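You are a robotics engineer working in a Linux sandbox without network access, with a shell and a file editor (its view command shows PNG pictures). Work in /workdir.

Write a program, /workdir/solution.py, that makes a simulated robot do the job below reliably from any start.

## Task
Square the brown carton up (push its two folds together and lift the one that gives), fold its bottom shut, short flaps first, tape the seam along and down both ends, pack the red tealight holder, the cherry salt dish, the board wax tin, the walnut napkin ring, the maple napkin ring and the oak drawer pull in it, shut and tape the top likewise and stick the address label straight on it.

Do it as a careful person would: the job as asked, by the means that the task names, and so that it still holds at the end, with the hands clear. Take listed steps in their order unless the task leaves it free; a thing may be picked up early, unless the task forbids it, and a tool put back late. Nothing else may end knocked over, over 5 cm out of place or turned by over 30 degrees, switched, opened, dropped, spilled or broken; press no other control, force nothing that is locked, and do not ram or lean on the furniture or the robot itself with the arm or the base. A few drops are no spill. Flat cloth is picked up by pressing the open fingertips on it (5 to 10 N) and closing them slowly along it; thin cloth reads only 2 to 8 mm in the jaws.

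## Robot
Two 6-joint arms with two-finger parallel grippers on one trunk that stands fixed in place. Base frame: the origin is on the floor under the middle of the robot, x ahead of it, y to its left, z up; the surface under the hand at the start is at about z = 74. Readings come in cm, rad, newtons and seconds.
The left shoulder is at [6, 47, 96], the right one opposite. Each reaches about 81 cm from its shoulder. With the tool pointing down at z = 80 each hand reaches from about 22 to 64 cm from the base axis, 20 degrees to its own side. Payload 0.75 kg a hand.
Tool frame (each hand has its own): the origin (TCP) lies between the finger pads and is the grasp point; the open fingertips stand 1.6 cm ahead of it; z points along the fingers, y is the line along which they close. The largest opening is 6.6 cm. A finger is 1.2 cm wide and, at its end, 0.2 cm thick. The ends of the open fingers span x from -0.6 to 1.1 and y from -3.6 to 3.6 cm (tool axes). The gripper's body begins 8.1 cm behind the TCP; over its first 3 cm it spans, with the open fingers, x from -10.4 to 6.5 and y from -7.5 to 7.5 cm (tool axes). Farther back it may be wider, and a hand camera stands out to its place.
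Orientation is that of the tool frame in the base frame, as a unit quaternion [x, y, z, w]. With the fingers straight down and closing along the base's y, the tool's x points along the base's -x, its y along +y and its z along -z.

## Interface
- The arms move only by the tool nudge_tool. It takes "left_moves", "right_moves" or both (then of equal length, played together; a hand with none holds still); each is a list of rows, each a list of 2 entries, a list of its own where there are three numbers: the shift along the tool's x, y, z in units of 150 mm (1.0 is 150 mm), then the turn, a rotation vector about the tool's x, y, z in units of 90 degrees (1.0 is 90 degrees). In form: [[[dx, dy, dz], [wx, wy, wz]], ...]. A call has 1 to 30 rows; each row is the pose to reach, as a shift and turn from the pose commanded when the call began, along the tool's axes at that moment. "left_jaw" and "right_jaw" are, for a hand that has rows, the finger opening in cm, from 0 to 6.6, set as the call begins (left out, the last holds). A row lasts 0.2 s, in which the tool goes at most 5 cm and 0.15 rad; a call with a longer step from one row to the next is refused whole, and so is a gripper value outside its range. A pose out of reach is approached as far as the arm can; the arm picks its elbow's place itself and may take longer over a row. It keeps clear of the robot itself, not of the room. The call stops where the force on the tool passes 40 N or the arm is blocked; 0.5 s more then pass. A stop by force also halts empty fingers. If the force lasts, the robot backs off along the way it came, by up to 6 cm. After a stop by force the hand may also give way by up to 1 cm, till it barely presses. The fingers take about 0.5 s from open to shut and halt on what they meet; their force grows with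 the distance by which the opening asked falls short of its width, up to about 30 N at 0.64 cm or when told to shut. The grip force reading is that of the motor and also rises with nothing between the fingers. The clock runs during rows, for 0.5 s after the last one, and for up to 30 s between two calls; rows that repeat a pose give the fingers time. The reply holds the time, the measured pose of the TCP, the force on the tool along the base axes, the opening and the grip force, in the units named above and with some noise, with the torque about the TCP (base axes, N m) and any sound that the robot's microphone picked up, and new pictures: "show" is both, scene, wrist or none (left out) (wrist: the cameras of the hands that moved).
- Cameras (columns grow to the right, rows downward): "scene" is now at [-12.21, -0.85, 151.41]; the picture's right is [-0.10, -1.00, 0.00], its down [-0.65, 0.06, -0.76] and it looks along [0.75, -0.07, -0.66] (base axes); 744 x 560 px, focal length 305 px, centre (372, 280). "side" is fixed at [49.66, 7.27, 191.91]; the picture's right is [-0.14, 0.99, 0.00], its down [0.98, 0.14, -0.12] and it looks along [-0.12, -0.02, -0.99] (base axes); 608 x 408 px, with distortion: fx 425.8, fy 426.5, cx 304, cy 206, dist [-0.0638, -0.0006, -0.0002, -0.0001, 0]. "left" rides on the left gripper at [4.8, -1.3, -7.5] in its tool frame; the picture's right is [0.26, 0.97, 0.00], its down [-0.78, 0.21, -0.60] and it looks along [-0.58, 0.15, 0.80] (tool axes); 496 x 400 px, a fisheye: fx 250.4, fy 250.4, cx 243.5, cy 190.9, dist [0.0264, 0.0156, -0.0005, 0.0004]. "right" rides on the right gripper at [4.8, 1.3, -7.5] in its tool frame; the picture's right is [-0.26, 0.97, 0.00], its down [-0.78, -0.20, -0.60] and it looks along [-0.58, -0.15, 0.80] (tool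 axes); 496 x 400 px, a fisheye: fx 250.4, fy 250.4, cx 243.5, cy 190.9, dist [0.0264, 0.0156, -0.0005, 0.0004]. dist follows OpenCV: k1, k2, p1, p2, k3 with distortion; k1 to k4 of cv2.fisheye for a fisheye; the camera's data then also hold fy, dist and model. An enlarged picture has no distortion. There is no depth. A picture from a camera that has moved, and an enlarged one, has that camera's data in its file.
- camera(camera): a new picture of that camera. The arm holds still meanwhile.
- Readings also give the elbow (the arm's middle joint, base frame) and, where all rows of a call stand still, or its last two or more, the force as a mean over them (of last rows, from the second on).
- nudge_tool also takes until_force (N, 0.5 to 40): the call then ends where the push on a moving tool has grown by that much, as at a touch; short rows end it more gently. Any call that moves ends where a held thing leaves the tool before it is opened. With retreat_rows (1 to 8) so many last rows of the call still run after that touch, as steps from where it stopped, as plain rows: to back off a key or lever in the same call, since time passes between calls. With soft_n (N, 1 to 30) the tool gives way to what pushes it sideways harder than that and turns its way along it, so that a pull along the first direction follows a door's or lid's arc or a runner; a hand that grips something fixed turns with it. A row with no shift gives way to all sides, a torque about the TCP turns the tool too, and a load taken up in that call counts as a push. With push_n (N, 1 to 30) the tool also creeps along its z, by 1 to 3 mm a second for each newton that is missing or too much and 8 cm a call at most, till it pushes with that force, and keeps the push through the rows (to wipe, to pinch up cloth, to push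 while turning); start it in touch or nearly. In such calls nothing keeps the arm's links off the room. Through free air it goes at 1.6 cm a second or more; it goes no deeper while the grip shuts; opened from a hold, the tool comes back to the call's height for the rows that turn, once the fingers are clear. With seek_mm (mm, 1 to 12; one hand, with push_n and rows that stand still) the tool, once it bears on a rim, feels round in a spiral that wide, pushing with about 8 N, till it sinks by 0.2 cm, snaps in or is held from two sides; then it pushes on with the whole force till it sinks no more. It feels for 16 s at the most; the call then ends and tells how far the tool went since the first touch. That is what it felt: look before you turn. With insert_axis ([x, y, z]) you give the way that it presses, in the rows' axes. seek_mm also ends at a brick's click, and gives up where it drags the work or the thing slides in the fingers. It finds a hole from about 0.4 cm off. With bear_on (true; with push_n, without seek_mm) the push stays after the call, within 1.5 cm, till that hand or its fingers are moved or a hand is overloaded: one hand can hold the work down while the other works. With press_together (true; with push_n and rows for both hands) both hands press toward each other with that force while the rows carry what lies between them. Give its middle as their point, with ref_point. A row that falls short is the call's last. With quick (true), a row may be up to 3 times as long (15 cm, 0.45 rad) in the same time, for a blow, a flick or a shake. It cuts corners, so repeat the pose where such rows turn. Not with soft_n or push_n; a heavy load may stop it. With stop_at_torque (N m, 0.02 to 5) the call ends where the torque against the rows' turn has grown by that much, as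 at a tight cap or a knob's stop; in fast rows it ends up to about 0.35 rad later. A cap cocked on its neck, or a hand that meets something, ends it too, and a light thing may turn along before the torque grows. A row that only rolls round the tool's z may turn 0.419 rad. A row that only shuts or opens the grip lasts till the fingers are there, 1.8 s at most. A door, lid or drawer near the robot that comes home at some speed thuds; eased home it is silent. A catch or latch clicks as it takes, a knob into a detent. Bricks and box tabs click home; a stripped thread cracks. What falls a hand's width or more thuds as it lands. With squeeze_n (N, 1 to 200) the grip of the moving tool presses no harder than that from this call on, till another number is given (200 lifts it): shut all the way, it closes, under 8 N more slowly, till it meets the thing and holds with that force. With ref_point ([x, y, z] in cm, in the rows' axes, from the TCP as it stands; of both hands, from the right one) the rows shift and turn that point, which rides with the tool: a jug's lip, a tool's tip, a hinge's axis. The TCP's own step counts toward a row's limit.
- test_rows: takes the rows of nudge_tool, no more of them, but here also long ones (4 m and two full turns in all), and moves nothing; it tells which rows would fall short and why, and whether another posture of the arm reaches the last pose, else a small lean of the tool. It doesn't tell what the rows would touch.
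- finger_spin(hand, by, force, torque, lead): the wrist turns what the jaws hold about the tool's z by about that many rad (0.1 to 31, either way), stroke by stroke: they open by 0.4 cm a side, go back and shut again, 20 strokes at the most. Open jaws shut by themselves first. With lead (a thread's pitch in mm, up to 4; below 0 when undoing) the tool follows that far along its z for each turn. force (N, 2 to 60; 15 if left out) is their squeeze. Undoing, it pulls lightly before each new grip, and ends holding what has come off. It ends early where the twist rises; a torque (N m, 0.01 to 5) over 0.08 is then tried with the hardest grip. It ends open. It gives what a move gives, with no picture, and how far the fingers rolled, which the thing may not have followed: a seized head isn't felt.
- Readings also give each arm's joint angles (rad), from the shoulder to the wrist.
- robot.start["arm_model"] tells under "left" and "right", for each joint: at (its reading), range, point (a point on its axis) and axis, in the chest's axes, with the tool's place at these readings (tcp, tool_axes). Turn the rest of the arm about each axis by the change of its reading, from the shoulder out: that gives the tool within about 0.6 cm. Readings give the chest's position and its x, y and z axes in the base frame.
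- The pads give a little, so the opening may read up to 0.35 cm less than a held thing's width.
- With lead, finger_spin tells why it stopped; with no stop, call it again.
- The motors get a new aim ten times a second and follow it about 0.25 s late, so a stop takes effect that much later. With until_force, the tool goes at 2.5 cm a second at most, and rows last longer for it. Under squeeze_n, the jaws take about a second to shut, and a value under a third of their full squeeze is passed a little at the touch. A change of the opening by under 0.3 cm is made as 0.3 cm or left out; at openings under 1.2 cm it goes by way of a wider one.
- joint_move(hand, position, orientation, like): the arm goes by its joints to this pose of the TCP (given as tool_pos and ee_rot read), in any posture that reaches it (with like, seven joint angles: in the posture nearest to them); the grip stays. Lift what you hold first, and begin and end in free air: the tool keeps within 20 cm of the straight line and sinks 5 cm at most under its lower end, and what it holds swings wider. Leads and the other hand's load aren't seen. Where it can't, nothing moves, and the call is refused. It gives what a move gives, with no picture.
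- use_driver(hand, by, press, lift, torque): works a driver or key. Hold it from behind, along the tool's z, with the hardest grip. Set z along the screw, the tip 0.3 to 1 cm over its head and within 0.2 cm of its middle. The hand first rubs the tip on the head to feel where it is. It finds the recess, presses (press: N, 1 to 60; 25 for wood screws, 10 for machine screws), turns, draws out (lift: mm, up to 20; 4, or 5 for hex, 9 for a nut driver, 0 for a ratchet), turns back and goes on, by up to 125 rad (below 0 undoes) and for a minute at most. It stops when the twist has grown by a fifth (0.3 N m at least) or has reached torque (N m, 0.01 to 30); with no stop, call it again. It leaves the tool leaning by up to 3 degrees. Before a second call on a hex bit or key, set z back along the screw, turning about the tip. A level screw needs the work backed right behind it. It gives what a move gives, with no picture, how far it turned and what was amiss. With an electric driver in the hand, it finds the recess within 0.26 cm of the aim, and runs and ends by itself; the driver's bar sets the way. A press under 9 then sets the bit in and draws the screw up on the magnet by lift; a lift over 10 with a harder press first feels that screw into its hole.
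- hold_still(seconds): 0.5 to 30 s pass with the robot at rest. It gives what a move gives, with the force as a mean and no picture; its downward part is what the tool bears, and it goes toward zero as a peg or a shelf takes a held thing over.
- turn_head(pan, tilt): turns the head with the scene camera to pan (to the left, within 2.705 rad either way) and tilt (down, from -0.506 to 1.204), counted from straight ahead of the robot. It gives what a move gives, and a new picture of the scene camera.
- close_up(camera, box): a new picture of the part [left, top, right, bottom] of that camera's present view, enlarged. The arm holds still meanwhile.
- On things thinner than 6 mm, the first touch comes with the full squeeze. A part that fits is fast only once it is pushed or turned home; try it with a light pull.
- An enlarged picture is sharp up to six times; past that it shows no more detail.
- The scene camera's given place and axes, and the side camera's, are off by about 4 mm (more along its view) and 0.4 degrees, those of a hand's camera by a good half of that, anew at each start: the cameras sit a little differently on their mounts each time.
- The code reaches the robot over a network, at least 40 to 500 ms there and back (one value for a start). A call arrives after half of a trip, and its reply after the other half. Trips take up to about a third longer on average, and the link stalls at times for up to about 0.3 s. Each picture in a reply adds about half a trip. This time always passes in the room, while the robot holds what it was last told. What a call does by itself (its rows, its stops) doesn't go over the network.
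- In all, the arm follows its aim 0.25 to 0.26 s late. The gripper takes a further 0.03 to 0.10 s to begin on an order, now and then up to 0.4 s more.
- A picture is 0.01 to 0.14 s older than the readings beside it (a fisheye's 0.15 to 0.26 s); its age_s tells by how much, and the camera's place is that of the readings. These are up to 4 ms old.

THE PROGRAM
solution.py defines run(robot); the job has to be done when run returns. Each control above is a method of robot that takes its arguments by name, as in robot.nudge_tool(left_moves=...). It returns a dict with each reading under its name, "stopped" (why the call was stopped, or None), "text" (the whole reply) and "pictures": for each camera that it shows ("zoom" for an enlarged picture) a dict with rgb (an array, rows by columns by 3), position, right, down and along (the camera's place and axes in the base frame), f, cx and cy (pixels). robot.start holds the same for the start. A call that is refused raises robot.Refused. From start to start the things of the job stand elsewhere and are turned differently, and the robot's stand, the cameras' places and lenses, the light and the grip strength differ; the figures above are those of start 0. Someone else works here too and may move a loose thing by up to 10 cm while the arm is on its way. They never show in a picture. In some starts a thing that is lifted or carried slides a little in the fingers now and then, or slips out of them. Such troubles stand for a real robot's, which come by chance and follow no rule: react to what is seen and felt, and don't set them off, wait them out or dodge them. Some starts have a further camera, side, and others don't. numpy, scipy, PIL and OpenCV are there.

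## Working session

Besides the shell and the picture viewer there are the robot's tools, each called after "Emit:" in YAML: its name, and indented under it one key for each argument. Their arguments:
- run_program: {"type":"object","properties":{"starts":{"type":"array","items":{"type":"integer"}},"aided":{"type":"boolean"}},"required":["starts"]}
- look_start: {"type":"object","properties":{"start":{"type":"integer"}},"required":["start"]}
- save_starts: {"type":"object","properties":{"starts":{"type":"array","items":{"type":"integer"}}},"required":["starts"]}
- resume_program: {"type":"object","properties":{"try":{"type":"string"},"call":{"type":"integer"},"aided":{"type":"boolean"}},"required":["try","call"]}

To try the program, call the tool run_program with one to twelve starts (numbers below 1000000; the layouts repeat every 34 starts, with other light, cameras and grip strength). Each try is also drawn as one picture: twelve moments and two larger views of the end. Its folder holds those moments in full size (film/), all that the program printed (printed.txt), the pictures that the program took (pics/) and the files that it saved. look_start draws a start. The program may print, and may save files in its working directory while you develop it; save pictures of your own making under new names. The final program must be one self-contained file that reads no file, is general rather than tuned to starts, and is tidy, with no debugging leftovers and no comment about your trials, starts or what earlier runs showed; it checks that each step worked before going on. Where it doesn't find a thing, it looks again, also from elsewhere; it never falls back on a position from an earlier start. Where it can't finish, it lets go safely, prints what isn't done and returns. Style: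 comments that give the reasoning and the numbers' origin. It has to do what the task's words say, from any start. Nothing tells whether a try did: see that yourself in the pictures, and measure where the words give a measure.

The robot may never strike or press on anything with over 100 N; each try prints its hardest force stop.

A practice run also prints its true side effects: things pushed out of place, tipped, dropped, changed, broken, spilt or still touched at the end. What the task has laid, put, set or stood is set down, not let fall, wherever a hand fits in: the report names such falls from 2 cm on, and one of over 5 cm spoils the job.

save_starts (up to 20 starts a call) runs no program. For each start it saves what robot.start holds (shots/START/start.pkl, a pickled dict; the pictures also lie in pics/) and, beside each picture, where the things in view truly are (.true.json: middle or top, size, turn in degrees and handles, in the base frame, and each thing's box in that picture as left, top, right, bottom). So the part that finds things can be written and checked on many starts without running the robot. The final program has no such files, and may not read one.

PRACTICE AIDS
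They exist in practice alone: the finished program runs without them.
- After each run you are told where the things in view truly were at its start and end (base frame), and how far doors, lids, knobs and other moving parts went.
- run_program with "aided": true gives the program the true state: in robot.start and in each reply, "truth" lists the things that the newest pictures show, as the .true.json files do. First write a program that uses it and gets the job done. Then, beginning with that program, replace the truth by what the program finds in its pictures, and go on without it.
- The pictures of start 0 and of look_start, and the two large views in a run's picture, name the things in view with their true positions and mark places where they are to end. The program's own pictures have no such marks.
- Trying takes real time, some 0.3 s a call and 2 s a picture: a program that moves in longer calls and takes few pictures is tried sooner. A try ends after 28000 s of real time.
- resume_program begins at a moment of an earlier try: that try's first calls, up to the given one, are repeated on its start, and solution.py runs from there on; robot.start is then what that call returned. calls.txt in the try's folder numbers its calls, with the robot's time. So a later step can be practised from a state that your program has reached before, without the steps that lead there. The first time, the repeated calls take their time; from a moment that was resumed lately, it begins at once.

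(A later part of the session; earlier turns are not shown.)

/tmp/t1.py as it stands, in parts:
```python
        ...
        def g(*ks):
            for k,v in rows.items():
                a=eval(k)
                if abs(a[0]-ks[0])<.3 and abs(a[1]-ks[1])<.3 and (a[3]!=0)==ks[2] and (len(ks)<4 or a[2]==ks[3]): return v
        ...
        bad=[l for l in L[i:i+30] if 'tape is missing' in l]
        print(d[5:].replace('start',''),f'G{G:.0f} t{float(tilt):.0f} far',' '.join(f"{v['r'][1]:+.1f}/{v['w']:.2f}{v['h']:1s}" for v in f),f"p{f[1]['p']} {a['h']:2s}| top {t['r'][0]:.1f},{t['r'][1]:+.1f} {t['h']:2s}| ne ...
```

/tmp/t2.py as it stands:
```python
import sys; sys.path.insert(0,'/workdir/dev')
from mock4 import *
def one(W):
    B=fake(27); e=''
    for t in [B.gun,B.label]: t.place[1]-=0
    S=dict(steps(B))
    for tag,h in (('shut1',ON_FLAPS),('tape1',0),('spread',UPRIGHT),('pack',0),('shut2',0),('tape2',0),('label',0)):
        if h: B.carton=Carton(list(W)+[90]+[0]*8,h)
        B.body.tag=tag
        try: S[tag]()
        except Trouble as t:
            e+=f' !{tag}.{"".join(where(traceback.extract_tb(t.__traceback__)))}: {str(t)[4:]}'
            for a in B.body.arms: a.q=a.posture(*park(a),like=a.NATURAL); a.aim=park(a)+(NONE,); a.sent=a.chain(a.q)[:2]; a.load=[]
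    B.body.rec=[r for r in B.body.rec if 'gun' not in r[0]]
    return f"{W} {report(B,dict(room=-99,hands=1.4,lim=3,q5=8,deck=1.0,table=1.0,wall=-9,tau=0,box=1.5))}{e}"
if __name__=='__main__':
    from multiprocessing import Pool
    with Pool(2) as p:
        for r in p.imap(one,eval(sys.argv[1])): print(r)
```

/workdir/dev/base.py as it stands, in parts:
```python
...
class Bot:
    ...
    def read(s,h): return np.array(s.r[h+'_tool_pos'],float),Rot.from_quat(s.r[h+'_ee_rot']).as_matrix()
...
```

```bash
cd /workdir; python3 /tmp/t1.py 088; sed -n '/gun in hand/,+8p' runs/088_start15/log.txt | head -20 | cut -c1-190
```

```text
088_13 G33 t5 far +0.3/2.42r +0.4/2.42r +0.8/2.42r p105 r | top -8.9,+0.6 rr| near +0.6 l4 +0.3,-1.5/2.33r  +0.2,-5.0/2.42rr 
088_15 G22 t10 far -0.4/2.68  +0.1/2.70  +0.2/2.70  p105 r | top -8.7,+0.1 rr| near +0.2 l7 -1.4,-2.0/2.60r  -1.6,-5.5/2.73r  BAD
088_15 G21 t10 far -0.3/2.70r -0.3/2.70  -0.1/2.70  p106 Sr| top -8.6,+0.4 rr| near +0.4 l7 -1.3,-1.9/2.60r  -1.6,-5.4/2.70r  BAD
088_15 G21 t9 far -0.1/2.70r +0.3/2.73  +0.2/2.73  p106 Sr| top -8.7,+0.7 rr| near +0.5 l8 -1.2,-2.0/2.60r  -1.3,-5.4/2.68r  BAD
088_19 G33 t2 far +0.5/2.41r +0.4/2.41r +0.8/2.41r p106 r | top -8.9,+0.7 rr| near +1.2 l5 +0.3,-1.6/2.34r  -0.0,-4.7/2.41rr 
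088_2 G33 t1 far +1.0/2.39r +1.3/2.39r +1.4/2.39r p106 r | top -9.0,+1.3 rr| near +1.0 l5 +0.4,-1.5/2.32r  +0.4,-4.8/2.39rr 
088_20 G22 t14 far -0.1/2.69r -0.1/2.71  +0.1/2.71  p106 Sr| top -8.3,+0.7 rr| near +0.8 l9 -1.6,-2.1/2.60Sr -1.5,-5.2/2.73r  BAD
088_20 G21 t14 far -0.1/2.71r -0.2/2.71  +0.0/2.71  p106 Sr| top -8.6,+0.6 rr| near +0.7 l9 -1.3,-1.8/2.56r  -1.5,-4.9/2.69r  BAD
088_22 G29 t4 far +0.4/2.47r +0.6/2.47r +0.6/2.47r p106 r | top -9.0,+0.4 rr| near +0.3 l5 -0.1,-1.4/2.38r  -0.4,-5.0/2.47rr 
088_25 G23 t4 far +0.4/2.61r +0.1/2.61r +0.4/2.61r p106 r | top -8.6,+1.1 rr| near +1.1 l6 -0.2,-1.9/2.55r  -0.4,-5.1/2.64r  
088_26 G27 t4 far +0.6/2.51r +0.2/2.52r +0.3/2.52r p106 r | top -9.1,+0.7 r | near +0.9 l5 -0.1,-1.7/2.46r  -0.5,-5.0/2.53r  
088_29 G25 t6 far -0.1/2.57r +0.1/2.57r +0.1/2.57r p105 r | top -8.5,+1.1 rr| near +1.4 l7 +0.1,-1.7/2.52r  -0.3,-5.3/2.59rr 
088_32 G33 t-0 far +0.7/2.38r +0.9/2.41r +0.7/2.41r p106 r | top -8.4,+1.2 rr| near +0.9 l4 +0.3,-1.8/2.35r  +0.3,-5.3/2.41r  
088_5 G25 t3 far -0.0/2.57r +0.7/2.57r +0.2/2.57r p106 r | top -8.5,+1.2 rr| near +1.4 l6 +0.5,-1.7/2.51r  +0.3,-5.0/2.59rr 
088_8 G33 t1 far +0.4/2.40r +0.6/2.40r +0.5/2.40r p106 r | top -8.9,+0.8 rr| near +0.9 l3 +0.3,-1.3/2.32r  +0.5,-4.4/2.38rr 
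  gun in hand [-0.2 10.2 -0.2 -0.1] 0.70
  [151] (14.1, -5, 94, 0, 0): roller 13.6,-0.4,-5.1 rigid 13.5,-0.6,-5.2 p95 lean 5 lag -0.2,0.0,-0.3 w 2.18 M 0.06 H -2.9,-0.2,-2.6  f90 b90 C 34.9,-1.6,13.1 y-33 
  [152] (12.6, -5, 105, 0, 0): roller 12.5,0.1,-4.6 rigid 12.5,-0.1,-4.8 p106 lean 6 lag 0.0,-0.0,0.2 w 2.18 M -0.20 H -2.9,-0.2,-2.6  f90 b90 C 34.9,-1.6,13.1 y-33 
  [153] (12.6, -5, 105, 6.8, 0): roller 12.7,-0.4,-5.2 rigid 8.6,0.4,-2.4 p105 lean 4 lag 0.1,-0.5,-0.2 w 2.68 M -1.37 H -2.7,0.8,-2.3  f90 b90 C 34.9,-1.7,13.1 y-33 
  [154] (12.6, -3, 105, 6.8, 0): roller 12.8,0.1,-3.2 rigid 8.6,0.9,-0.3 p105 lean 4 lag 0.2,-0.4,-0.1 w 2.7 M -1.01 H -2.7,0.8,-2.4  f90 b90 C 34.9,-1.7,13.1 y-33 
  [155] (12.6, -0.8, 105, 6.8, 0): roller 12.8,0.2,-1.0 rigid 8.5,0.9,1.9 p105 lean 4 lag 0.2,-0.4,-0.1 w 2.7 M -0.98 H -2.8,0.8,-2.3  f90 b90 C 34.9,-1.7,13.1 y-33 
  [156] (8.3, 2.6, 90, 0, 0): roller 8.3,0.3,1.8 rigid 7.9,-0.1,2.3 p90 lean 6 lag -0.0,-0.0,-0.4 w 2.18 M 0.20 H -2.2,-0.1,-2.5  f90 b90 C 34.9,-1.7,13.1 y-33 
  [157] (8.3, 1.35, 90, 0, 8): roller 8.3,0.2,1.6 rigid 8.2,-0.2,2.0 p90 lean 8 lag -0.3,-0.4,0.6 w 2.18 M 0.24 H -2.2,-0.2,-2.4 rip f90 b90 C 34.9,-1.7,13.1 y-33 
  [158] (6.5, 1.35, 88, 0, 8): roller 7.5,0.2,1.6 rigid 7.2,-0.2,2.0 p87 lean 8 lag 0.3,-0.6,0.6 w 2.18 M 0.23 H -2.1,-0.2,-2.4  f90 b90 C 34.9,-1.7,13.1 y-33 
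  gun in hand [-0.1 10.   0.5  0.2] 0.71
  [219] (14.1, -5, 94, 0, 0): roller 13.6,-0.2,-5.1 rigid 13.3,-0.5,-5.3 p95 lean 6 lag -0.2,0.2,-0.4 w 2.18 M 0.11 H -2.6,-0.2,-2.6  f90 b90 C 34.8,-1.6,13.1 y-32 
  [220] (12.6, -5, 105, 0, 0): roller 12.6,0.0,-4.5 rigid 12.4,-0.4,-4.8 p105 lean 7 lag 0.1,-0.0,0.1 w 2.18 M -0.24 H -2.5,-0.2,-2.6  f90 b90 C 34.8,-1.6,13.1 y-32 
  [221] (12.6, -5, 105, 6.8, 0): roller 12.8,-0.3,-4.8 rigid 8.5,0.6,-2.0 p106 lean 4 lag 0.2,-0.4,0.0 w 2.7 M -1.33 H -2.4,0.7,-2.3 rip f90 b90 C 34.8,-1.6,13.1 y-32 
  [222] (12.6, -3, 105, 6.8, 0): roller 12.8,-0.3,-2.9 rigid 8.5,0.7,-0.0 p106 lean 4 lag 0.3,-0.3,-0.0 w 2.7 M -1.05 H -2.4,0.7,-2.4  f90 b90 C 34.8,-1.6,13.1 y-32 
  [223] (12.6, -0.8, 105, 6.8, 0): roller 12.9,-0.1,-0.7 rigid 8.4,0.8,2.2 p105 lean 4 lag 0.2,-0.3,-0.0 w 2.7 M -1.02 H -2.4,0.7,-2.4  f90 b90 C 34.8,-1.6,13.1 y-32 
  [224] (8.3, 2.6, 90, 0, 0): roller 8.2,0.2,1.8 rigid 8.0,-0.3,2.2 p90 lean 7 lag 0.0,-0.1,-0.5 w 2.18 M 0.17 H -1.9,-0.2,-2.5  f90 b90 C 34.8,-1.6,13.1 y-32 
  [225] (8.3, 1.35, 90, 0, 8): roller 8.4,0.3,1.6 rigid 8.2,-0.3,2.0 p90 lean 8 lag -0.2,-0.2,0.6 w 2.18 M 0.26 H -1.8,-0.2,-2.5 snap,rip f90 b90 C 34.8,-1.6,13.1 y-32 
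  [226] (6.5, 1.35, 88, 0, 8): roller 7.5,0.4,1.6 rigid 7.3,-0.3,2.0 p87 lean 9 lag 0.3,-0.6,0.6 w 2.18 M 0.18 H -1.8,-0.2,-2.5  f90 b90 C 34.8,-1.7,13.1 y-32 
  gun in hand [0.  9.  0.2 0.3] 0.71
  [287] (14.1, -5, 94, 0, 0): roller 13.6,0.1,-5.1 rigid 13.5,-0.4,-5.4 p95 lean 6 lag -0.1,0.1,-0.6 w 2.18 M 0.09 H -2.6,-0.2,-2.5  f90 b90 C 34.6,-1.9,13.1 y-32 
```

```bash
cd /workdir; for d in runs/088_*; do echo "== $d"; grep -E "DROP|fallen|tow|RETRY|LOST|BACK|CRASH|stopped" $d/log.txt | sed -E "s/\{'name.*'centre': (\[[^]]*\]).*'yaw': ([-0-9.]+).*'tilt': ([-0-9.]+).*/T \1 \2 \3/" | cut -c1-150 | sed -n '/DROP/,$p'; done
```

```text
== runs/088_start13
DROP 0.57
RETRY gun slipped 191
  fallen [0.1  0.32 0.09 0.16 0.16] [ 44.3 -23.1 208.2] T [48.0, -22.1, 76.7] -153.0 176
  fallen [0.13 0.32 0.08 0.13 0.13] [ 44.3 -23.2 208.5] T [48.0, -22.1, 76.7] -153.0 176
  fallen [0.12 0.37 0.1  0.15 0.15] [ 45.  -28.3 210.5] T [48.7, -27.2, 76.7] -151.0 176
  fallen [0.12 0.31 0.08 0.11 0.14] [ 45.  -28.4 210.5] T [48.7, -27.2, 76.7] -151.0 176
  fallen [0.35 0.18 0.11 0.2  0.08] [ 47.3 -26.4 353.8] T [43.8, -26.8, 76.9] -6.0 0
  fallen [0.38 0.09 0.1  0.16 0.08] [ 47.3 -26.4 353.5] T [43.8, -26.8, 76.9] -6.0 0
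BACK 225 C 34.8,-0.6,13.1 y-31 t90 w88
DROP 0.47
RETRY gun slipped 237
  fallen [0.07 0.09 0.11 0.12 0.44] [ 49.3 -17.9  -1.4] T [53.3, -20.8, 78.9] 178.0 90
  fallen [0.07 0.09 0.1  0.12 0.44] [ 49.3 -17.8 358.6] T [53.3, -20.8, 78.9] 178.0 90
  fallen [0.05 0.05 0.12 0.09 0.16] [ 51.  -11.9 343.8] None
  fallen [0.05 0.03 0.14 0.1  0.09] [ 48.9 -16.7 159.9] None
  fallen [0.05 0.06 0.14 0.12 0.08] [ 49.7 -16.9 159.8] None
  fallen [0.05 0.05 0.12 0.1  0.16] [ 51.  -11.9 344. ] None
  fallen [0.1  0.13 0.07 0.08 0.15] [ 50.3 -12.3 344.4] None
  fallen [0.06 0.05 0.12 0.09 0.17] [ 51.  -11.8 343.6] None
  fallen [0.05 0.02 0.13 0.1  0.09] [ 48.9 -16.7 159.8] None
  fallen [0.05 0.06 0.14 0.11 0.08] [ 49.7 -16.9 159.8] None
  fallen [0.05 0.05 0.12 0.11 0.16] [ 51.  -11.9 344. ] None
  fallen [0.1  0.12 0.07 0.07 0.15] [ 50.2 -12.3 345. ] None
RETRY [267] the fallen tape gun can't be seen ['slide_home', 'recover', 'find_fallen']
  fallen [0.05 0.05 0.12 0.09 0.17] [ 51.  -11.8 343.6] None
  fallen [0.05 0.02 0.13 0.1  0.08] [ 48.9 -16.7 159.8] None
  fallen [0.05 0.06 0.14 0.11 0.08] [ 49.6 -16.9 159.8] None
  fallen [0.05 0.05 0.12 0.1  0.16] [ 51.  -11.8 343.5] None
  fallen [0.1  0.13 0.07 0.07 0.14] [ 50.1 -12.4 345.5] None
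RETRY [279] the fallen tape gun can't be seen ['slide_home', 'recover', 'find_fallen']
LOST 279
== runs/088_start15
DROP 2.3
RETRY gun slipped 362
  fallen [0.28 0.15 0.14 0.16 0.19] [ 62.5 -17.6  95.5] None
  fallen [0.27 0.15 0.11 0.09 0.15] [ 62.5 -17.6  95.4] None
BACK 391 C 32.2,2.3,13.1 y-21 t90 w89
DROP 3.83
RETRY gun slipped 410
  fallen [0.23 0.18 0.13 0.16 0.17] [65.2 -6.9 92.9] None
  fallen [0.24 0.13 0.09 0.1  0.15] [66.2 -7.3 97.1] None
  fallen [0.23 0.18 0.14 0.16 0.16] [65.2 -6.9 92.8] None
  fallen [0.24 0.13 0.09 0.1  0.14] [66.2 -7.3 97.1] None
RETRY [422] the fallen tape gun is out of reach ['slide_home', 'recover', 'tow']
  fallen [0.23 0.17 0.11 0.16 0.16] [65.2 -6.9 92.9] None
  fallen [0.24 0.13 0.09 0.1  0.14] [66.2 -7.3 97.1] None
RETRY [428] the fallen tape gun is out of reach ['slide_home', 'recover', 'tow']
LOST 428
== runs/088_start19
DROP 1.52
RETRY gun slipped 182
  fallen [0.13 0.27 0.1  0.11 0.13] [ 69.8 -36.6 189.9] None
  fallen [0.12 0.26 0.09 0.09 0.08] [ 70.  -36.6 190. ] None
  tow [-12   4 -45] 180 [0.5 0.5]
  fallen [0.15 0.38 0.15 0.06 0.15] [ 58.3 -32.1 147.2] None
  fallen [0.13 0.33 0.09 0.06 0.13] [ 58.2 -32.1 147.6] None
  fallen [0.15 0.33 0.13 0.07 0.16] [ 58.9 -33.4 151.4] None
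  fallen [0.11 0.27 0.08 0.07 0.09] [ 58.9 -33.7 151.2] None
  fallen [0.13 0.29 0.09 0.09 0.13] [ 59.3 -33.7 162.5] None
  fallen [0.11 0.25 0.08 0.06 0.11] [ 59.2 -33.7 162.5] None
  tow [-4  0  0] 0 [0.5 0.5]
  fallen [0.12 0.27 0.09 0.09 0.  ] [ 55.2 -32.3 171.6] T [58.0, -34.2, 76.7] 171.0 176
  fallen [0.11 0.21 0.08 0.07 0.07] [ 55.2 -32.4 171.9] T [58.0, -34.2, 76.7] 171.0 176
  fallen [0.12 0.23 0.08 0.06 0.1 ] [ 55.  -32.3 171.6] T [58.0, -34.2, 76.7] 171.0 176
  fallen [0.14 0.25 0.11 0.1  0.12] [ 56.1 -33.  174.2] T [59.0, -34.7, 76.8] 174.0 174
  fallen [0.11 0.19 0.08 0.07 0.06] [ 56.2 -33.2 174.4] T [59.1, -35.0, 76.8] 173.0 174
  fallen [0.12 0.21 0.07 0.07 0.09] [ 56.3 -33.2 174.2] T [59.2, -34.9, 76.7] 173.0 176
  fallen [0.13 0.23 0.09 0.09 0.1 ] [ 56.2 -33.4 173.8] T [59.2, -35.1, 76.7] 173.0 176
  tow [-4  0  0] 0 [0.5 0.5]
  fallen [0.14 0.23 0.1  0.1  0.11] [ 52.4 -33.5 175.5] T [55.3, -35.2, 76.7] 175.0 176
  fallen [0.11 0.18 0.08 0.07 0.05] [ 52.4 -33.6 175.8] T [55.3, -35.2, 76.7] 175.0 176
  fallen [0.12 0.2  0.09 0.07 0.08] [ 52.4 -33.6 175.8] T [55.3, -35.2, 76.7] 175.0 176
  fallen [0.13 0.21 0.09 0.1  0.09] [ 52.4 -33.6 175.8] T [55.3, -35.2, 76.7] 175.0 176
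  fallen [0.06 0.23 0.13 0.   0.13] [ 52.3 -33.4 174. ] T [55.3, -35.2, 76.7] 175.0 176
  fallen [0.28 0.17 0.13 0.13 0.12] [ 54.  -36.8 356. ] T [49.9, -37.9, 76.9] -4.0 0
  fallen [0.29 0.23 0.09 0.11 0.1 ] [ 54.  -36.8 355.9] T [49.9, -37.9, 76.9] -4.0 0
BACK 278 C 31.3,1.6,13.1 y-49 t90 w89
DROP 0.19
RETRY gun slipped 289
  fallen [0.08 0.25 0.06 0.05 0.07] [ 38.4  -8.4 340.5] None
  fallen [0.08 0.22 0.07 0.06 0.08] [ 38.3  -8.5 340.6] None
  fallen [0.07 0.23 0.05 0.09 0.07] [ 38.4  -8.5 340.8] None
  tow [ -4  -4 -45] 0 [-0.3 -0.1]
  fallen [0.14 0.23 0.07 0.08 0.09] [ 33.6 -14.  299.9] None
  fallen [0.12 0.18 0.06 0.08 0.07] [ 33.6 -14.2 300.1] None
  fallen [0.13 0.2  0.07 0.08 0.09] [ 33.6 -14.2 300.1] None
  fallen [0.13 0.23 0.08 0.09 0.09] [ 33.6 -14.  299.8] None
  tow [  8  -8 -45] 0 [-0.1  0.5]
  fallen [0.16 0.37 0.11 0.1  0.21] [ 38.3 -23.2 276.4] T [38.4, -19.9, 76.7] -84.0 176
  fallen [0.14 0.32 0.1  0.11 0.18] [ 38.6 -23.2 276.5] T [38.8, -19.8, 76.7] -84.0 175
  tow [  4  -4 -15] 0 [0.2 0.5]
  fallen [0.17 0.36 0.11 0.09 0.18] [ 42.5 -27.2 263. ] T [43.5, -24.2, 76.7] -98.0 176
  fallen [0.14 0.28 0.09 0.14 0.16] [ 42.4 -27.4 263.5] T [43.5, -24.2, 76.7] -98.0 176
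  fallen [0.29 0.18 0.14 0.13 0.12] [ 54. -37. 355.] None
  fallen [0.29 0.23 0.09 0.11 0.09] [ 53.9 -37.1  -5.2] None
BACK 345 C 38.0,11.8,13.1 y-14 t90 w89
DROP 4.79
RETRY gun slipped 357
  fallen [0.17 0.15 0.12 0.09 0.37] [ 67.7   1.2 290.5] None
  fallen [0.14 0.07 0.1  0.07 0.32] [ 67.6   1.1 290.4] None
  fallen [0.17 0.16 0.12 0.11 0.36] [ 67.7   1.2 290.5] None
  fallen [0.14 0.07 0.12 0.08 0.32] [ 67.6   1.1 290.4] None
RETRY [371] the right hand can't reach [65. -0. 84.] ['slide_home', 'recover', 'topple', 'go', 'move']
  fallen [0.17 0.16 0.13 0.11 0.37] [ 67.7   1.2 290.5] None
  fallen [0.13 0.07 0.11 0.07 0.32] [ 67.6   1.1 290.4] None
RETRY [378] the right hand can't reach [65. -0. 84.] ['slide_home', 'recover', 'topple', 'go', 'move']
LOST 378
== runs/088_start2
DROP 1.05
RETRY gun slipped 199
  fallen [0.12 0.35 0.11 0.13 0.14] [ 37.8 -34.5 143.5] T [40.3, -37.1, 76.7] 144.0 176
  fallen [0.1  0.3  0.1  0.12 0.11] [ 37.6 -34.9 143.2] T [40.2, -37.4, 76.7] 144.0 176
  tow [0 8 0] 0 [-1.9  0.3]
  fallen [0.14 0.35 0.13 0.13 0.16] [ 38.  -26.8 145.5] T [40.4, -29.4, 76.7] 146.0 176
  fallen [0.12 0.35 0.09 0.13 0.11] [ 37.9 -26.8 145.4] T [40.4, -29.4, 76.7] 146.0 176
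  fallen [0.35 0.18 0.11 0.19 0.11] [ 46.9 -27.5 353. ] T [43.4, -28.0, 76.9] -7.0 0
  fallen [0.37 0.16 0.1  0.17 0.1 ] [ 46.9 -27.6 352.8] T [43.4, -28.0, 76.9] -7.0 0
BACK 229 C 34.6,-0.8,13.1 y-29 t90 w91
DROP 0.28
RETRY gun slipped 241
  fallen [0.13 0.22 0.09 0.09 0.12] [ 48.3 -13.9 295. ] None
  fallen [0.1  0.22 0.07 0.07 0.11] [ 48.3 -14.  295. ] None
  fallen [0.11 0.21 0.08 0.08 0.12] [ 48.3 -14.  295. ] None
  fallen [0.13 0.23 0.09 0.09 0.12] [ 48.4 -13.9 295. ] None
  tow [  8  -8 -15] 0 [-0.1  0.5]
  fallen [0.15 0.31 0.12 0.05 0.13] [ 54.5 -23.6 292. ] None
  fallen [0.13 0.23 0.1  0.08 0.13] [ 54.5 -23.8 292.5] None
  tow [  0   0 -15] 0 [0.5 0.5]
  fallen [0.16 0.34 0.11 0.11 0.16] [ 54.5 -23.8 279.5] None
  fallen [0.13 0.26 0.09 0.09 0.13] [ 54.3 -23.9 279.5] None
  fallen [0.33 0.18 0.11 0.17 0.11] [ 46.7 -27.4 353. ] T [43.1, -27.9, 76.9] -7.0 0
  fallen [0.38 0.2  0.1  0.16 0.09] [ 46.7 -27.5 352.8] T [43.1, -27.9, 76.9] -7.0 0
BACK 285 C 35.7,12.3,13.1 y9 t90 w91
DROP 0.46
RETRY gun slipped 297
  fallen [0.04 0.08 0.05 0.06 0.2 ] [62.  19.  62.4] None
  fallen [0.04 0.03 0.04 0.02 0.04] [61.8  3.2 85.5] None
  fallen [0.04 0.03 0.04 0.08 0.04] [ 66.7   8.7 169.2] None
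  fallen [0.06 0.09 0.05 0.07 0.23] [61.9 19.  62.2] None
  fallen [0.03 0.08 0.04 0.06 0.2 ] [62.  19.  62.4] None
  fallen [0.04 0.03 0.04 0.02 0.04] [62.3  3.5 83.1] None
  fallen [0.03 0.04 0.02 0.08 0.04] [ 66.8   8.7 169.2] None
  fallen [0.06 0.09 0.05 0.07 0.24] [61.9 19.  62.2] None
RETRY [315] the right hand can't reach [70. 13. 98.] ['slide_home', 'recover', 'topple', 'fly', 'arc']
  fallen [0.03 0.09 0.04 0.06 0.2 ] [62.  19.  62.4] None
  fallen [0.04 0.03 0.04 0.02 0.04] [62.2  3.5 83.1] None
  fallen [0.03 0.04 0.02 0.07 0.04] [ 66.5   9.1 167.2] None
  fallen [0.07 0.09 0.05 0.07 0.23] [61.9 19.  62.2] None
RETRY [324] the right hand can't reach [70. 13. 98.] ['slide_home', 'recover', 'topple', 'fly', 'arc']
LOST 324
== runs/088_start20
DROP 0.08
RETRY gun slipped 338
  fallen [0.27 0.13 0.07 0.09 0.09] [ 41.2 -17.4 326.6] T [37.5, -16.4, 76.9] -34.0 0
  fallen [0.25 0.13 0.06 0.1  0.07] [ 41.2 -17.5 326.8] T [37.5, -16.4, 76.9] -34.0 0
  tow [-4 -4  0] 0 [-0.5  0.5]
  fallen [0.28 0.14 0.11 0.13 0.1 ] [ 39.9 -20.2 312.8] T [36.7, -18.3, 76.9] -48.0 0
  fallen [0.31 0.16 0.09 0.12 0.07] [ 39.9 -20.2 312.9] T [36.7, -18.3, 76.9] -48.0 0
  tow [-4 -4  0] 0 [0.5 0.5]
  fallen [0.31 0.19 0.17 0.13 0.09] [ 38.3 -23.6 301.8] T [35.6, -21.2, 76.9] -59.0 0
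  fallen [0.31 0.13 0.12 0.1  0.07] [ 38.3 -23.7 301.9] T [35.6, -21.2, 76.9] -59.0 0
BACK 378 C 33.3,1.6,13.1 y-30 t90 w89
DROP 3.0
RETRY gun slipped 398
  fallen [0.14 0.09 0.06 0.1  0.06] [ 56.4 -10.2 118.2] None
  fallen [0.06 0.05 0.06 0.09 0.05] [ 55.7 -13.7 202.4] None
  fallen [0.11 0.05 0.07 0.1  0.08] [ 56.2 -10.2 119. ] None
  fallen [0.14 0.09 0.09 0.1  0.09] [ 56.4 -10.2 118.4] None
  fallen [0.09 0.1  0.07 0.1  0.11] [50.6 -6.7 50.6] None
  fallen [0.13 0.09 0.07 0.11 0.07] [ 56.4 -10.2 118.2] None
  fallen [0.06 0.05 0.04 0.09 0.08] [ 55.6 -13.5 203. ] None
  fallen [0.11 0.05 0.07 0.09 0.08] [ 56.2 -10.2 119. ] None
  fallen [0.13 0.09 0.09 0.1  0.1 ] [ 56.4 -10.2 118.5] None
  fallen [0.1  0.1  0.09 0.07 0.1 ] [50.6 -6.7 50.5] None
RETRY [422] the fallen tape gun can't be seen ['slide_home', 'recover', 'find_fallen']
  fallen [0.13 0.09 0.08 0.11 0.06] [ 56.4 -10.2 118.2] None
  fallen [0.06 0.04 0.04 0.09 0.08] [ 55.6 -13.5 202.9] None
  fallen [0.11 0.05 0.07 0.1  0.09] [ 56.2 -10.2 119. ] None
  fallen [0.13 0.09 0.09 0.1  0.1 ] [ 56.4 -10.2 118.5] None
  fallen [0.1  0.12 0.08 0.07 0.11] [ 56.4 -10.3  58.2] None
RETRY [434] the fallen tape gun can't be seen ['slide_home', 'recover', 'find_fallen']
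LOST 434
== runs/088_start22
DROP 4.34
RETRY gun slipped 201
  fallen [0.15 0.29 0.11 0.1  0.14] [ 64.7 -32.  195. ] None
  fallen [0.11 0.27 0.08 0.12 0.1 ] [ 64.8 -32.1 195.2] None
  tow [-12  -4   0] 0 [-8.1  0.5]
  fallen [0.1  0.3  0.09 0.12 0.14] [ 52.1 -35.8 203. ] T [55.4, -35.4, 76.7] -158.0 176
  fallen [0.12 0.29 0.08 0.1  0.12] [ 52.4 -35.8 203.1] T [55.7, -35.8, 76.7] -159.0 175
  fallen [0.44 0.15 0.12 0.19 0.13] [ 59.  -28.1 347.2] None
  fallen [0.44 0.19 0.1  0.15 0.11] [ 59.1 -28.1 347.2] None
RETRY [232] the carton isn't where or how it should be ['see_carton']
== runs/088_start25
DROP 3.5
RETRY gun slipped 191
  fallen [0.11 0.33 0.11 0.12 0.13] [ 52.  -29.6 134.9] T [53.3, -31.9, 76.7] 135.0 176
  fallen [0.11 0.3  0.12 0.11 0.09] [ 51.8 -29.6 134.4] T [53.3, -31.9, 76.7] 135.0 176
  tow [ 0  0 15] 0 [0.5 0.5]
  fallen [0.15 0.34 0.12 0.08 0.15] [ 51.8 -30.3 149.9] T [54.2, -31.8, 76.7] 151.0 176
  fallen [0.11 0.29 0.08 0.09 0.11] [ 51.9 -30.5 149.8] T [54.0, -32.3, 76.7] 150.0 174
  fallen [0.42 0.16 0.12 0.17 0.12] [ 47.5 -28.6 344.8] T [43.5, -27.8, 76.9] -15.0 0
  fallen [0.41 0.17 0.11 0.15 0.08] [ 47.6 -28.7 344.5] T [43.5, -27.8, 76.9] -15.0 0
BACK 221 C 31.3,1.0,13.1 y-33 t90 w89
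DROP 0.83
RETRY gun slipped 233
  fallen [0.28 0.16 0.1  0.1  0.13] [ 45.4 -18.1 168.4] T [48.6, -17.1, 76.9] 168.0 0
  fallen [0.3  0.15 0.08 0.07 0.09] [ 45.4 -18.1 168.1] T [48.6, -17.1, 76.9] 168.0 0
BACK 254 C 33.8,3.8,13.1 y-17 t90 w89
DROP 3.13
RETRY gun slipped 266
  fallen [0.07 0.04 0.07 0.   0.05] [ 57.9   8.5 155.4] None
  fallen [0.03 0.02 0.   0.01 0.01] [ 57.1   5.9 164.4] None
  fallen [0.1  0.01 0.04 0.01 0.  ] [ 57.9   8.5 155.2] None
  fallen [0.09 0.06 0.06 0.02 0.04] [ 57.9   8.5 155.5] None
  fallen [0.12 0.16 0.11 0.09 0.11] [ 57.9   8.1 172.8] None
  fallen [0.08 0.04 0.06 0.   0.04] [ 57.9   8.5 155.5] None
  fallen [0.03 0.01 0.   0.02 0.01] [ 58.2   6.  163.5] None
  fallen [0.1  0.02 0.05 0.01 0.  ] [ 57.9   8.5 155.4] None
  fallen [0.08 0.06 0.06 0.03 0.05] [ 57.9   8.5 155.4] None
  fallen [0.13 0.15 0.11 0.11 0.11] [ 57.9   8.2 172.5] None
RETRY [290] the fallen tape gun can't be seen ['slide_home', 'recover', 'find_fallen']
  fallen [0.08 0.05 0.07 0.04 0.04] [ 57.9   8.6 155.2] None
  fallen [0.03 0.02 0.   0.01 0.01] [ 57.7   5.9 164. ] None
  fallen [0.09 0.01 0.05 0.   0.  ] [ 57.9   8.5 155.4] None
  fallen [0.09 0.06 0.06 0.03 0.05] [ 57.9   8.5 155.5] None
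  fallen [0.12 0.16 0.11 0.11 0.12] [ 57.9   8.3 172.8] None
RETRY [302] the fallen tape gun can't be seen ['slide_home', 'recover', 'find_fallen']
LOST 302
== runs/088_start26
DROP 1.11
RETRY gun slipped 191
  fallen [0.04 0.08 0.06 0.05 0.  ] [ 48.5 -30.3 158.2] T [49.6, -32.6, 79.1] 163.0 162
  fallen [0.02 0.02 0.04 0.04 0.04] [ 45.8 -27.4 337.6] T [49.6, -32.6, 79.1] 163.0 162
  fallen [0.03 0.08 0.04 0.06 0.05] [ 50.6 -30.9 157. ] T [49.6, -32.6, 79.1] 163.0 162
  fallen [0.06 0.09 0.05 0.07 0.  ] [ 48.3 -30.3 158.2] T [49.6, -32.6, 79.1] 163.0 162
  fallen [0.03 0.04 0.01 0.01 0.02] [ 48.4 -29.9 162.5] T [49.6, -32.6, 79.1] 163.0 162
  fallen [0.04 0.08 0.06 0.05 0.  ] [ 48.4 -30.3 158.1] T [49.6, -32.6, 79.1] 163.0 162
  fallen [0.02 0.02 0.03 0.04 0.04] [ 45.8 -27.4 337.6] T [49.6, -32.6, 79.1] 163.0 162
  fallen [0.03 0.08 0.03 0.06 0.05] [ 50.6 -30.9 157.1] T [49.6, -32.6, 79.1] 163.0 162
  fallen [0.06 0.08 0.05 0.06 0.  ] [ 48.3 -30.3 158.2] T [49.6, -32.6, 79.1] 163.0 162
  fallen [0.03 0.03 0.   0.02 0.02] [ 47.3 -29.9 165.6] T [49.6, -32.6, 79.1] 163.0 162
RETRY [215] the fallen tape gun can't be seen ['slide_home', 'recover', 'find_fallen']
  fallen [0.04 0.08 0.06 0.   0.  ] [ 48.5 -30.3 158.1] T [49.6, -32.6, 79.1] 163.0 162
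  fallen [0.02 0.02 0.03 0.04 0.04] [ 45.8 -27.4 337.6] T [49.6, -32.6, 79.1] 163.0 162
  fallen [0.03 0.08 0.04 0.06 0.05] [ 50.6 -30.9 157.1] T [49.6, -32.6, 79.1] 163.0 162
  fallen [0.05 0.08 0.05 0.05 0.  ] [ 48.3 -30.3 158.2] T [49.6, -32.6, 79.1] 163.0 162
  fallen [0.03 0.03 0.01 0.02 0.01] [ 47.4 -30.  165.6] T [49.6, -32.6, 79.1] 163.0 162
RETRY [227] the fallen tape gun can't be seen ['slide_home', 'recover', 'find_fallen']
LOST 227
== runs/088_start29
DROP 0.97
RETRY gun slipped 199
  fallen [0.39 0.18 0.1  0.11 0.13] [ 44.5 -25.  140.2] T [48.1, -26.4, 76.9] 140.0 0
  fallen [0.36 0.17 0.08 0.13 0.09] [ 44.4 -25.  140.1] T [48.1, -26.4, 76.9] 140.0 0
BACK 218 C 34.5,0.9,13.1 y-34 t90 w88
DROP 0.32
  [238] stopped: stopped in row 1 (right hand): the held thing left the tool; the commanded pose is now the measured one
RETRY [238] stopped in row 1 (right hand): the held thing left the tool; the commanded pose is now the measured one ['jaws', 'move', 'move', 'halt']
== runs/088_start32
DROP 1.16
RETRY gun slipped 191
  fallen [0.17 0.14 0.21 0.25 0.2 ] [ 52.2 -32.4 258.4] T [51.1, -34.2, 80.7] 116.0 90
  fallen [0.14 0.11 0.12 0.18 0.18] [ 51.5 -30.4 317.4] T [51.1, -34.2, 80.7] 116.0 90
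  fallen [0.13 0.11 0.14 0.2  0.18] [ 52.  -32.3 259.1] T [51.1, -34.2, 80.7] 116.0 90
  fallen [0.17 0.13 0.18 0.23 0.21] [ 52.2 -32.3 258. ] T [51.1, -34.2, 80.7] 116.0 90
  fallen [0.27 0.17 0.16 0.16 0.28] [ 55.3 -27.9 305.4] T [54.0, -32.8, 80.6] 95.0 90
  fallen [0.21 0.14 0.12 0.14 0.19] [ 56.3 -30.6  97.8] T [54.0, -32.8, 80.6] 95.0 90
  fallen [0.22 0.14 0.12 0.16 0.22] [ 56.3 -30.7  97.6] T [54.0, -32.8, 80.6] 95.0 90
  fallen [0.26 0.18 0.15 0.17 0.29] [ 55.2 -27.8 305.2] T [54.0, -32.8, 80.6] 95.0 90
  fallen [0.25 0.18 0.15 0.15 0.33] [ 61.5 -26.6 277.5] T [57.6, -30.8, 80.5] 60.0 90
  fallen [0.19 0.14 0.12 0.11 0.21] [ 61.3 -26.7 276. ] T [57.6, -30.8, 80.5] 60.0 90
  fallen [0.21 0.16 0.14 0.12 0.24] [ 61.4 -26.7 276. ] T [57.6, -30.8, 80.5] 60.0 90
  fallen [0.23 0.13 0.17 0.2  0.24] [ 67.4 -28.2 244.5] None
  fallen [0.16 0.09 0.11 0.14 0.18] [ 67.1 -28.2 246.9] None
  fallen [0.2  0.1  0.14 0.15 0.2 ] [ 68.6 -28.   38.6] None
  fallen [0.25 0.12 0.14 0.18 0.22] [ 68.7 -27.9  38.8] None
RETRY [242] the tape gun can't be seen ['slide_home', 'spot']
RETRY [252] the tape gun can't be seen ['slide_home', 'spot']
BACK 253 C 35.5,-1.4,13.1 y-34 t90 w89
RETRY [260] the tape gun can't be seen ['make_ready', 'spot']
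== runs/088_start5
DROP 2.82
RETRY gun slipped 191
  fallen [0.13 0.38 0.15 0.1  0.17] [ 61.6 -24.1 148.5] None
  fallen [0.12 0.32 0.1  0.   0.1 ] [ 61.4 -24.4 147.5] None
  tow [-4 -4  0] 0 [0.5 0.5]
  fallen [0.15 0.34 0.12 0.08 0.16] [ 57.7 -26.8 156.1] None
  fallen [0.11 0.29 0.07 0.07 0.11] [ 57.6 -26.8 155.9] None
  fallen [0.38 0.18 0.12 0.18 0.11] [ 52.2 -26.3 355.4] T [48.4, -27.0, 76.9] -5.0 0
  fallen [0.39 0.19 0.09 0.11 0.09] [ 52.2 -26.4  -4.9] T [48.4, -27.0, 76.9] -5.0 0
BACK 221 C 32.1,1.1,13.1 y-36 t90 w89
DROP 1.92
RETRY gun slipped 233
  fallen [0.12 0.28 0.1  0.09 0.15] [ 66.8 -36.1 162.2] None
  fallen [0.11 0.26 0.08 0.06 0.08] [ 66.5 -36.  162.5] None
  fallen [0.12 0.28 0.1  0.09 0.15] [ 66.8 -36.1 162.2] None
  fallen [0.11 0.26 0.07 0.06 0.08] [ 66.6 -36.  162.4] None
RETRY [245] the fallen tape gun is out of reach ['slide_home', 'recover', 'tow']
  fallen [0.11 0.28 0.1  0.09 0.15] [ 66.8 -36.1 162.2] None
  fallen [0.12 0.26 0.07 0.07 0.08] [ 66.6 -36.  162.4] None
RETRY [251] the fallen tape gun is out of reach ['slide_home', 'recover', 'tow']
LOST 251
== runs/088_start8
DROP 4.91
RETRY gun slipped 193
  fallen [0.09 0.1  0.18 0.28 0.34] [ 69.3 -13.  348. ] None
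  fallen [0.07 0.06 0.18 0.21 0.33] [ 69.3 -13.1 347.4] None
  fallen [0.08 0.08 0.11 0.11 0.3 ] [ 71.3 -10.3 332.5] None
  fallen [0.07 0.07 0.11 0.1  0.31] [ 71.3 -10.4 332.4] None
  [207] stopped: stopped in row 4 (right hand): the force on the tool passed its limit at 40 N (the readings are from after the stop); the commanded p
RETRY [207] stopped in row 4 (right hand): the force on the tool passed its limit at 40 N (the readings are from after the stop); the commanded pose i
  fallen [0.08 0.08 0.11 0.11 0.3 ] [ 71.3 -10.3 332.5] None
  fallen [0.07 0.07 0.1  0.1  0.31] [ 71.3 -10.4 332.4] None
RETRY [215] the right hand can't reach [71. -9. 84.] ['slide_home', 'recover', 'topple', 'go', 'move']
LOST 215
```

```bash
cd /workdir; python3 - <<'E'
s=open('/tmp/t1.py').read()
s=s.replace("        bad=[l","""        def fix(v,sg):
            th=np.interp(v['w']-2.18,[0,.08,.15,.34,.69],[0,4,7,14,21]); v['r']=v['r']+[0,sg*7.5*np.sin(np.radians(th*np.sin(np.radians(30+float(tilt))))),0]
        for v in f: fix(v,-1)
        for v in n: fix(v,1)
        f0=g(12.6,-5,False)
        bad=[l""").replace("""t{float(tilt):.0f} far'""","""t{float(tilt):.0f} {f0["r"][1]:+.1f} far'""").replace("/{v['w']:.2f}{v['h']:1s}","{v['h']:1s}").replace("/{v['w']:.2f}{v['h']:2s}","{v['h']:2s}").replace("p{f[1]['p']} ","w{f[1]['w']} ")
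open('/tmp/t2.py','w').write(s)
E
python3 /tmp/t2.py 085 087 088 | sort -k2,2; grep -n "drift" dev/p_085/h_tape.py
```

```text
087_20 G20 t18 +0.4 far -0.8r -1.5  -0.8r w2.58 r | top -8.7,-0.7 rr| near -0.5 l5 -1.7,-1.4   -1.4,-4.3rr 
085_15 G21 t11 +0.5 far -0.4r -0.5r -0.2r w2.57 r | top -8.5,+0.5 rr| near +0.3 l8 -0.8,-1.6r  -0.6,-5.0rr 
085_20 G21 t15 +0.2 far -0.6r -0.4r -0.5r w2.62 r | top -8.4,+0.8 rr| near +0.8 l9 -0.8,-1.5r  -0.3,-4.5rr 
087_15 G21 t9 +0.1 far -1.5r -1.3r -1.3r w2.6 r | top -8.3,-0.1 rr| near +0.1 l7 -0.2,-2.0r  -0.3,-5.5r  
087_15 G21 t9 +0.5 far -0.9r -0.9r -0.5r w2.55 r | top -8.7,-0.4 rr| near -1.0 l5 -1.1,-1.7r  -1.0,-4.9rr 
087_15 G21 t9 -0.1 far -1.2r -1.2r -1.2r w2.57 r | top -8.4,+0.2 rr| near +0.2 l6 -0.4,-2.0Sr -0.2,-5.4r  BAD
087_20 G21 t14 +0.0 far -1.2r -1.4  -1.1r w2.58 r | top -8.0,+0.8 rr| near +1.1 l9 -0.0,-1.8r  -0.2,-5.1rr 
087_20 G21 t14 +0.2 far -1.0r -1.5  -1.5  w2.62 Sr| top -8.5,+0.8 rr| near +1.0 l10 +0.0,-1.8r  +0.1,-5.2rSr BAD
087_20 G21 t15 +0.1 far -1.2r -1.0  -1.0  w2.6 Sr| top -8.6,-0.6 rr| near -0.2 l7 -1.1,-1.7r  -0.8,-4.9rr BAD
088_15 G21 t10 +0.0 far -1.8r -1.8  -1.6  w2.7 Sr| top -8.6,+0.4 rr| near +0.4 l7 +0.0,-1.9r  -0.1,-5.4r  BAD
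088_15 G21 t9 -0.0 far -1.5r -1.2  -1.3  w2.73 Sr| top -8.7,+0.7 rr| near +0.5 l8 +0.1,-2.0r  +0.1,-5.4r  BAD
088_20 G21 t14 -0.0 far -1.7r -1.8  -1.6  w2.71 Sr| top -8.6,+0.6 rr| near +0.7 l9 +0.0,-1.8r  +0.1,-4.9r  BAD
087_20 G22 t14 +0.2 far -1.0r -1.2  -1.1  w2.6 Sr| top -8.6,+0.3 rr| near +0.2 l8 -0.6,-1.6r  -0.3,-4.9rr BAD
088_15 G22 t10 +0.1 far -1.8  -1.4  -1.3  w2.7 r | top -8.7,+0.1 rr| near +0.2 l7 -0.1,-2.0r  -0.1,-5.5r  BAD
088_20 G22 t14 +0.0 far -1.7r -1.7  -1.5  w2.71 Sr| top -8.3,+0.7 rr| near +0.8 l9 -0.2,-2.1Sr +0.1,-5.2r  BAD
085_25 G23 t4 +0.4 far +0.2r +0.1r +0.3r w2.49 r | top -8.6,+0.6 rr| near +0.5 l4 -0.5,-1.6r  -0.4,-4.8rr 
088_25 G23 t4 +0.3 far -0.7r -1.0r -0.7r w2.61 r | top -8.6,+1.1 rr| near +1.1 l6 +0.9,-1.9r  +0.8,-5.1r  
085_16 G24 t6 +0.1 far -0.0r -0.1r -0.0r w2.5 r | top -8.6,+0.6 rr| near +0.7 l7 -0.3,-1.6r  -0.3,-5.1rr 
085_23 G24 t11 +0.2 far -0.3r -0.2r -0.3r w2.51 r | top -8.8,+0.7 rr| near +0.8 l10 +0.1,-1.7r  +0.1,-4.9rr 
087_16 G24 t6 +0.2 far -0.7r -0.7r -0.6r w2.54 r | top -9.3,+0.4 r | near +0.6 l6 +0.2,-1.5r  +0.4,-4.6r  
087_16 G24 t6 +0.3 far -0.8r -0.8r -0.8r w2.54 r | top -8.5,+0.7 rr| near +0.8 l7 +0.5,-1.9r  +0.3,-5.2r  
087_23 G24 t10 +0.2 far -0.7rSrSr -0.9r -0.7r w2.5 r | top -8.7,-0.4 rr| near -0.4 l5 -0.4,-1.9r  -0.4,-5.2rrSr 
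087_23 G24 t10 +0.3 far -0.8r -1.0r -0.7r w2.53 r | top -8.3,+0.2 rr| near -0.3 l6 -0.2,-1.8r  -0.2,-5.5r  
085_29 G25 t6 +0.0 far -0.0r +0.1r -0.1r w2.45 r | top -8.5,+0.3 rr| near +0.4 l5 -0.3,-1.6r  -0.2,-5.0rr 
087_26 G25 t3 +0.2 far -0.4r -0.5r -0.3r w2.45 r | top -8.9,-0.5 rr| near -0.1 l1 -0.5,-1.7r  -0.2,-4.9rr 
087_29 G25 t7 +0.5 far -0.2r -0.2r -0.2r w2.47 r | top -8.8,+0.0 rr| near -0.0 l6 -0.3,-1.8r  +0.2,-5.1rr 
087_33 G25 t4 +0.2 far -0.7r -0.5r -0.3r w2.48 r | top -9.0,+0.1 rr| near +0.1 l3 +0.1,-1.5r  +0.1,-5.0rr 
087_33 G25 t5 +0.3 far -0.8r -0.6r -0.3r w2.5 r | top -8.6,+0.9 rr| near +0.7 l6 +0.3,-1.6r  +0.2,-4.8rr 
088_29 G25 t6 +0.2 far -1.2r -1.0r -1.0r w2.57 r | top -8.5,+1.1 rr| near +1.4 l7 +1.2,-1.7r  +0.9,-5.3rr 
088_5 G25 t3 +0.1 far -1.1r -0.4r -0.9r w2.57 r | top -8.5,+1.2 rr| near +1.4 l6 +1.5,-1.7r  +1.4,-5.0rr 
085_26 G26 t4 -0.2 far -0.2r +0.2r +0.0r w2.42 r | top -8.9,+0.8 r | near +0.7 l4 +0.4,-1.4   +0.4,-4.9rr 
087_26 G26 t4 +0.2 far -0.1r -0.1r -0.0r w2.45 r | top -8.7,+0.9 r | near +0.8 l5 +0.7,-1.9   +0.4,-5.2rr 
087_29 G26 t6 +0.5 far -0.4r -0.2r -0.4r w2.48 r | top -8.3,+0.4 rr| near +0.4 l6 +0.3,-1.7r  +0.3,-5.4r  
088_26 G27 t4 -0.0 far -0.4r -0.8r -0.7r w2.52 r | top -9.1,+0.7 r | near +0.9 l5 +0.8,-1.7r  +0.5,-5.0r  
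087_31 G28 t3 +0.2 far -0.6r -0.1r -0.1r w2.39 r | top -8.8,+0.8 rr| near +0.5 l4 +0.8,-1.3r  +0.6,-5.0rr 
087_31 G28 t3 +0.4 far -0.3r +0.0r +0.1r w2.43 r | top -9.1,+0.7 r | near +0.7 l5 +0.8,-1.2r  +0.4,-4.7rr 
088_22 G29 t4 +0.2 far -0.5r -0.3r -0.3r w2.47 r | top -9.0,+0.4 rr| near +0.3 l5 +0.5,-1.4r  +0.5,-5.0rr 
085_13 G33 t5 -0.1 far +0.3r +0.5r +0.5r w2.29 r | top -8.7,+0.2 rr| near +0.3 l4 +0.7,-1.2r  +0.6,-4.6rr 
085_18 G33 t4 +0.4 far +0.6r +0.5r +0.8r w2.29 r | top -8.7,+0.6 rr| near +0.7 l5 +0.8,-1.1r  +0.9,-4.4rr 
085_3 G33 t4 +0.1 far +0.3r +0.6r +0.7r w2.3 r | top -8.8,+0.7 rr| near +0.7 l4 +0.9,-1.2r  +1.1,-4.6rr 
087_18 G33 t4 +0.1 far -0.1r +0.1r +0.1r w2.37 r | top -8.8,+0.1 rr| near +0.1 l4 +0.0,-1.4r  +0.1,-4.8rr 
087_18 G33 t4 +0.1 far -0.4r -0.3r -0.2r w2.35 r | top -8.4,+0.3 rr| near +0.5 l3 +0.6,-1.4r  +0.7,-4.5rr 
087_28 G33 t2 +0.5 far +0.0r +0.1r +0.5r w2.31 r | top -8.7,+0.3 r | near +0.3 l3 +0.0,-1.2r  +0.1,-4.6r  
087_28 G33 t3 +0.2 far -0.4r -0.1r +0.0r w2.33 r | top -8.5,+0.6 rr| near +0.6 l3 +0.6,-1.4r  +0.5,-4.5rr 
087_3 G33 t5 +0.2 far -0.3r -0.1r -0.3r w2.37 r | top -9.1,+0.2 rr| near +0.4 l4 +0.3,-1.5r  +0.1,-4.8rr 
087_3 G33 t5 -0.1 far -0.2r -0.1r -0.1r w2.37 r | top -8.7,+0.2 rr| near +0.4 l5 +0.3,-1.3r  -0.1,-4.9rr 
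088_13 G33 t5 +0.1 far -0.5r -0.4r +0.0r w2.42 r | top -8.9,+0.6 rr| near +0.6 l4 +0.8,-1.5r  +1.0,-5.0rr 
088_19 G33 t2 +0.2 far -0.2r -0.3r +0.1r w2.41 r | top -8.9,+0.7 rr| near +1.2 l5 +0.8,-1.6r  +0.7,-4.7rr 
088_2 G33 t1 +0.9 far +0.4r +0.7r +0.8r w2.39 r | top -9.0,+1.3 rr| near +1.0 l5 +0.8,-1.5r  +1.0,-4.8rr 
088_32 G33 t-0 +0.4 far +0.1r +0.3r +0.1r w2.41 r | top -8.4,+1.2 rr| near +0.9 l4 +0.8,-1.8r  +0.9,-5.3r  
088_8 G33 t1 +0.3 far -0.3r -0.1r -0.2r w2.4 r | top -8.9,+0.8 rr| near +0.9 l3 +0.7,-1.3r  +1.1,-4.4rr 
087_start32 incomplete
```

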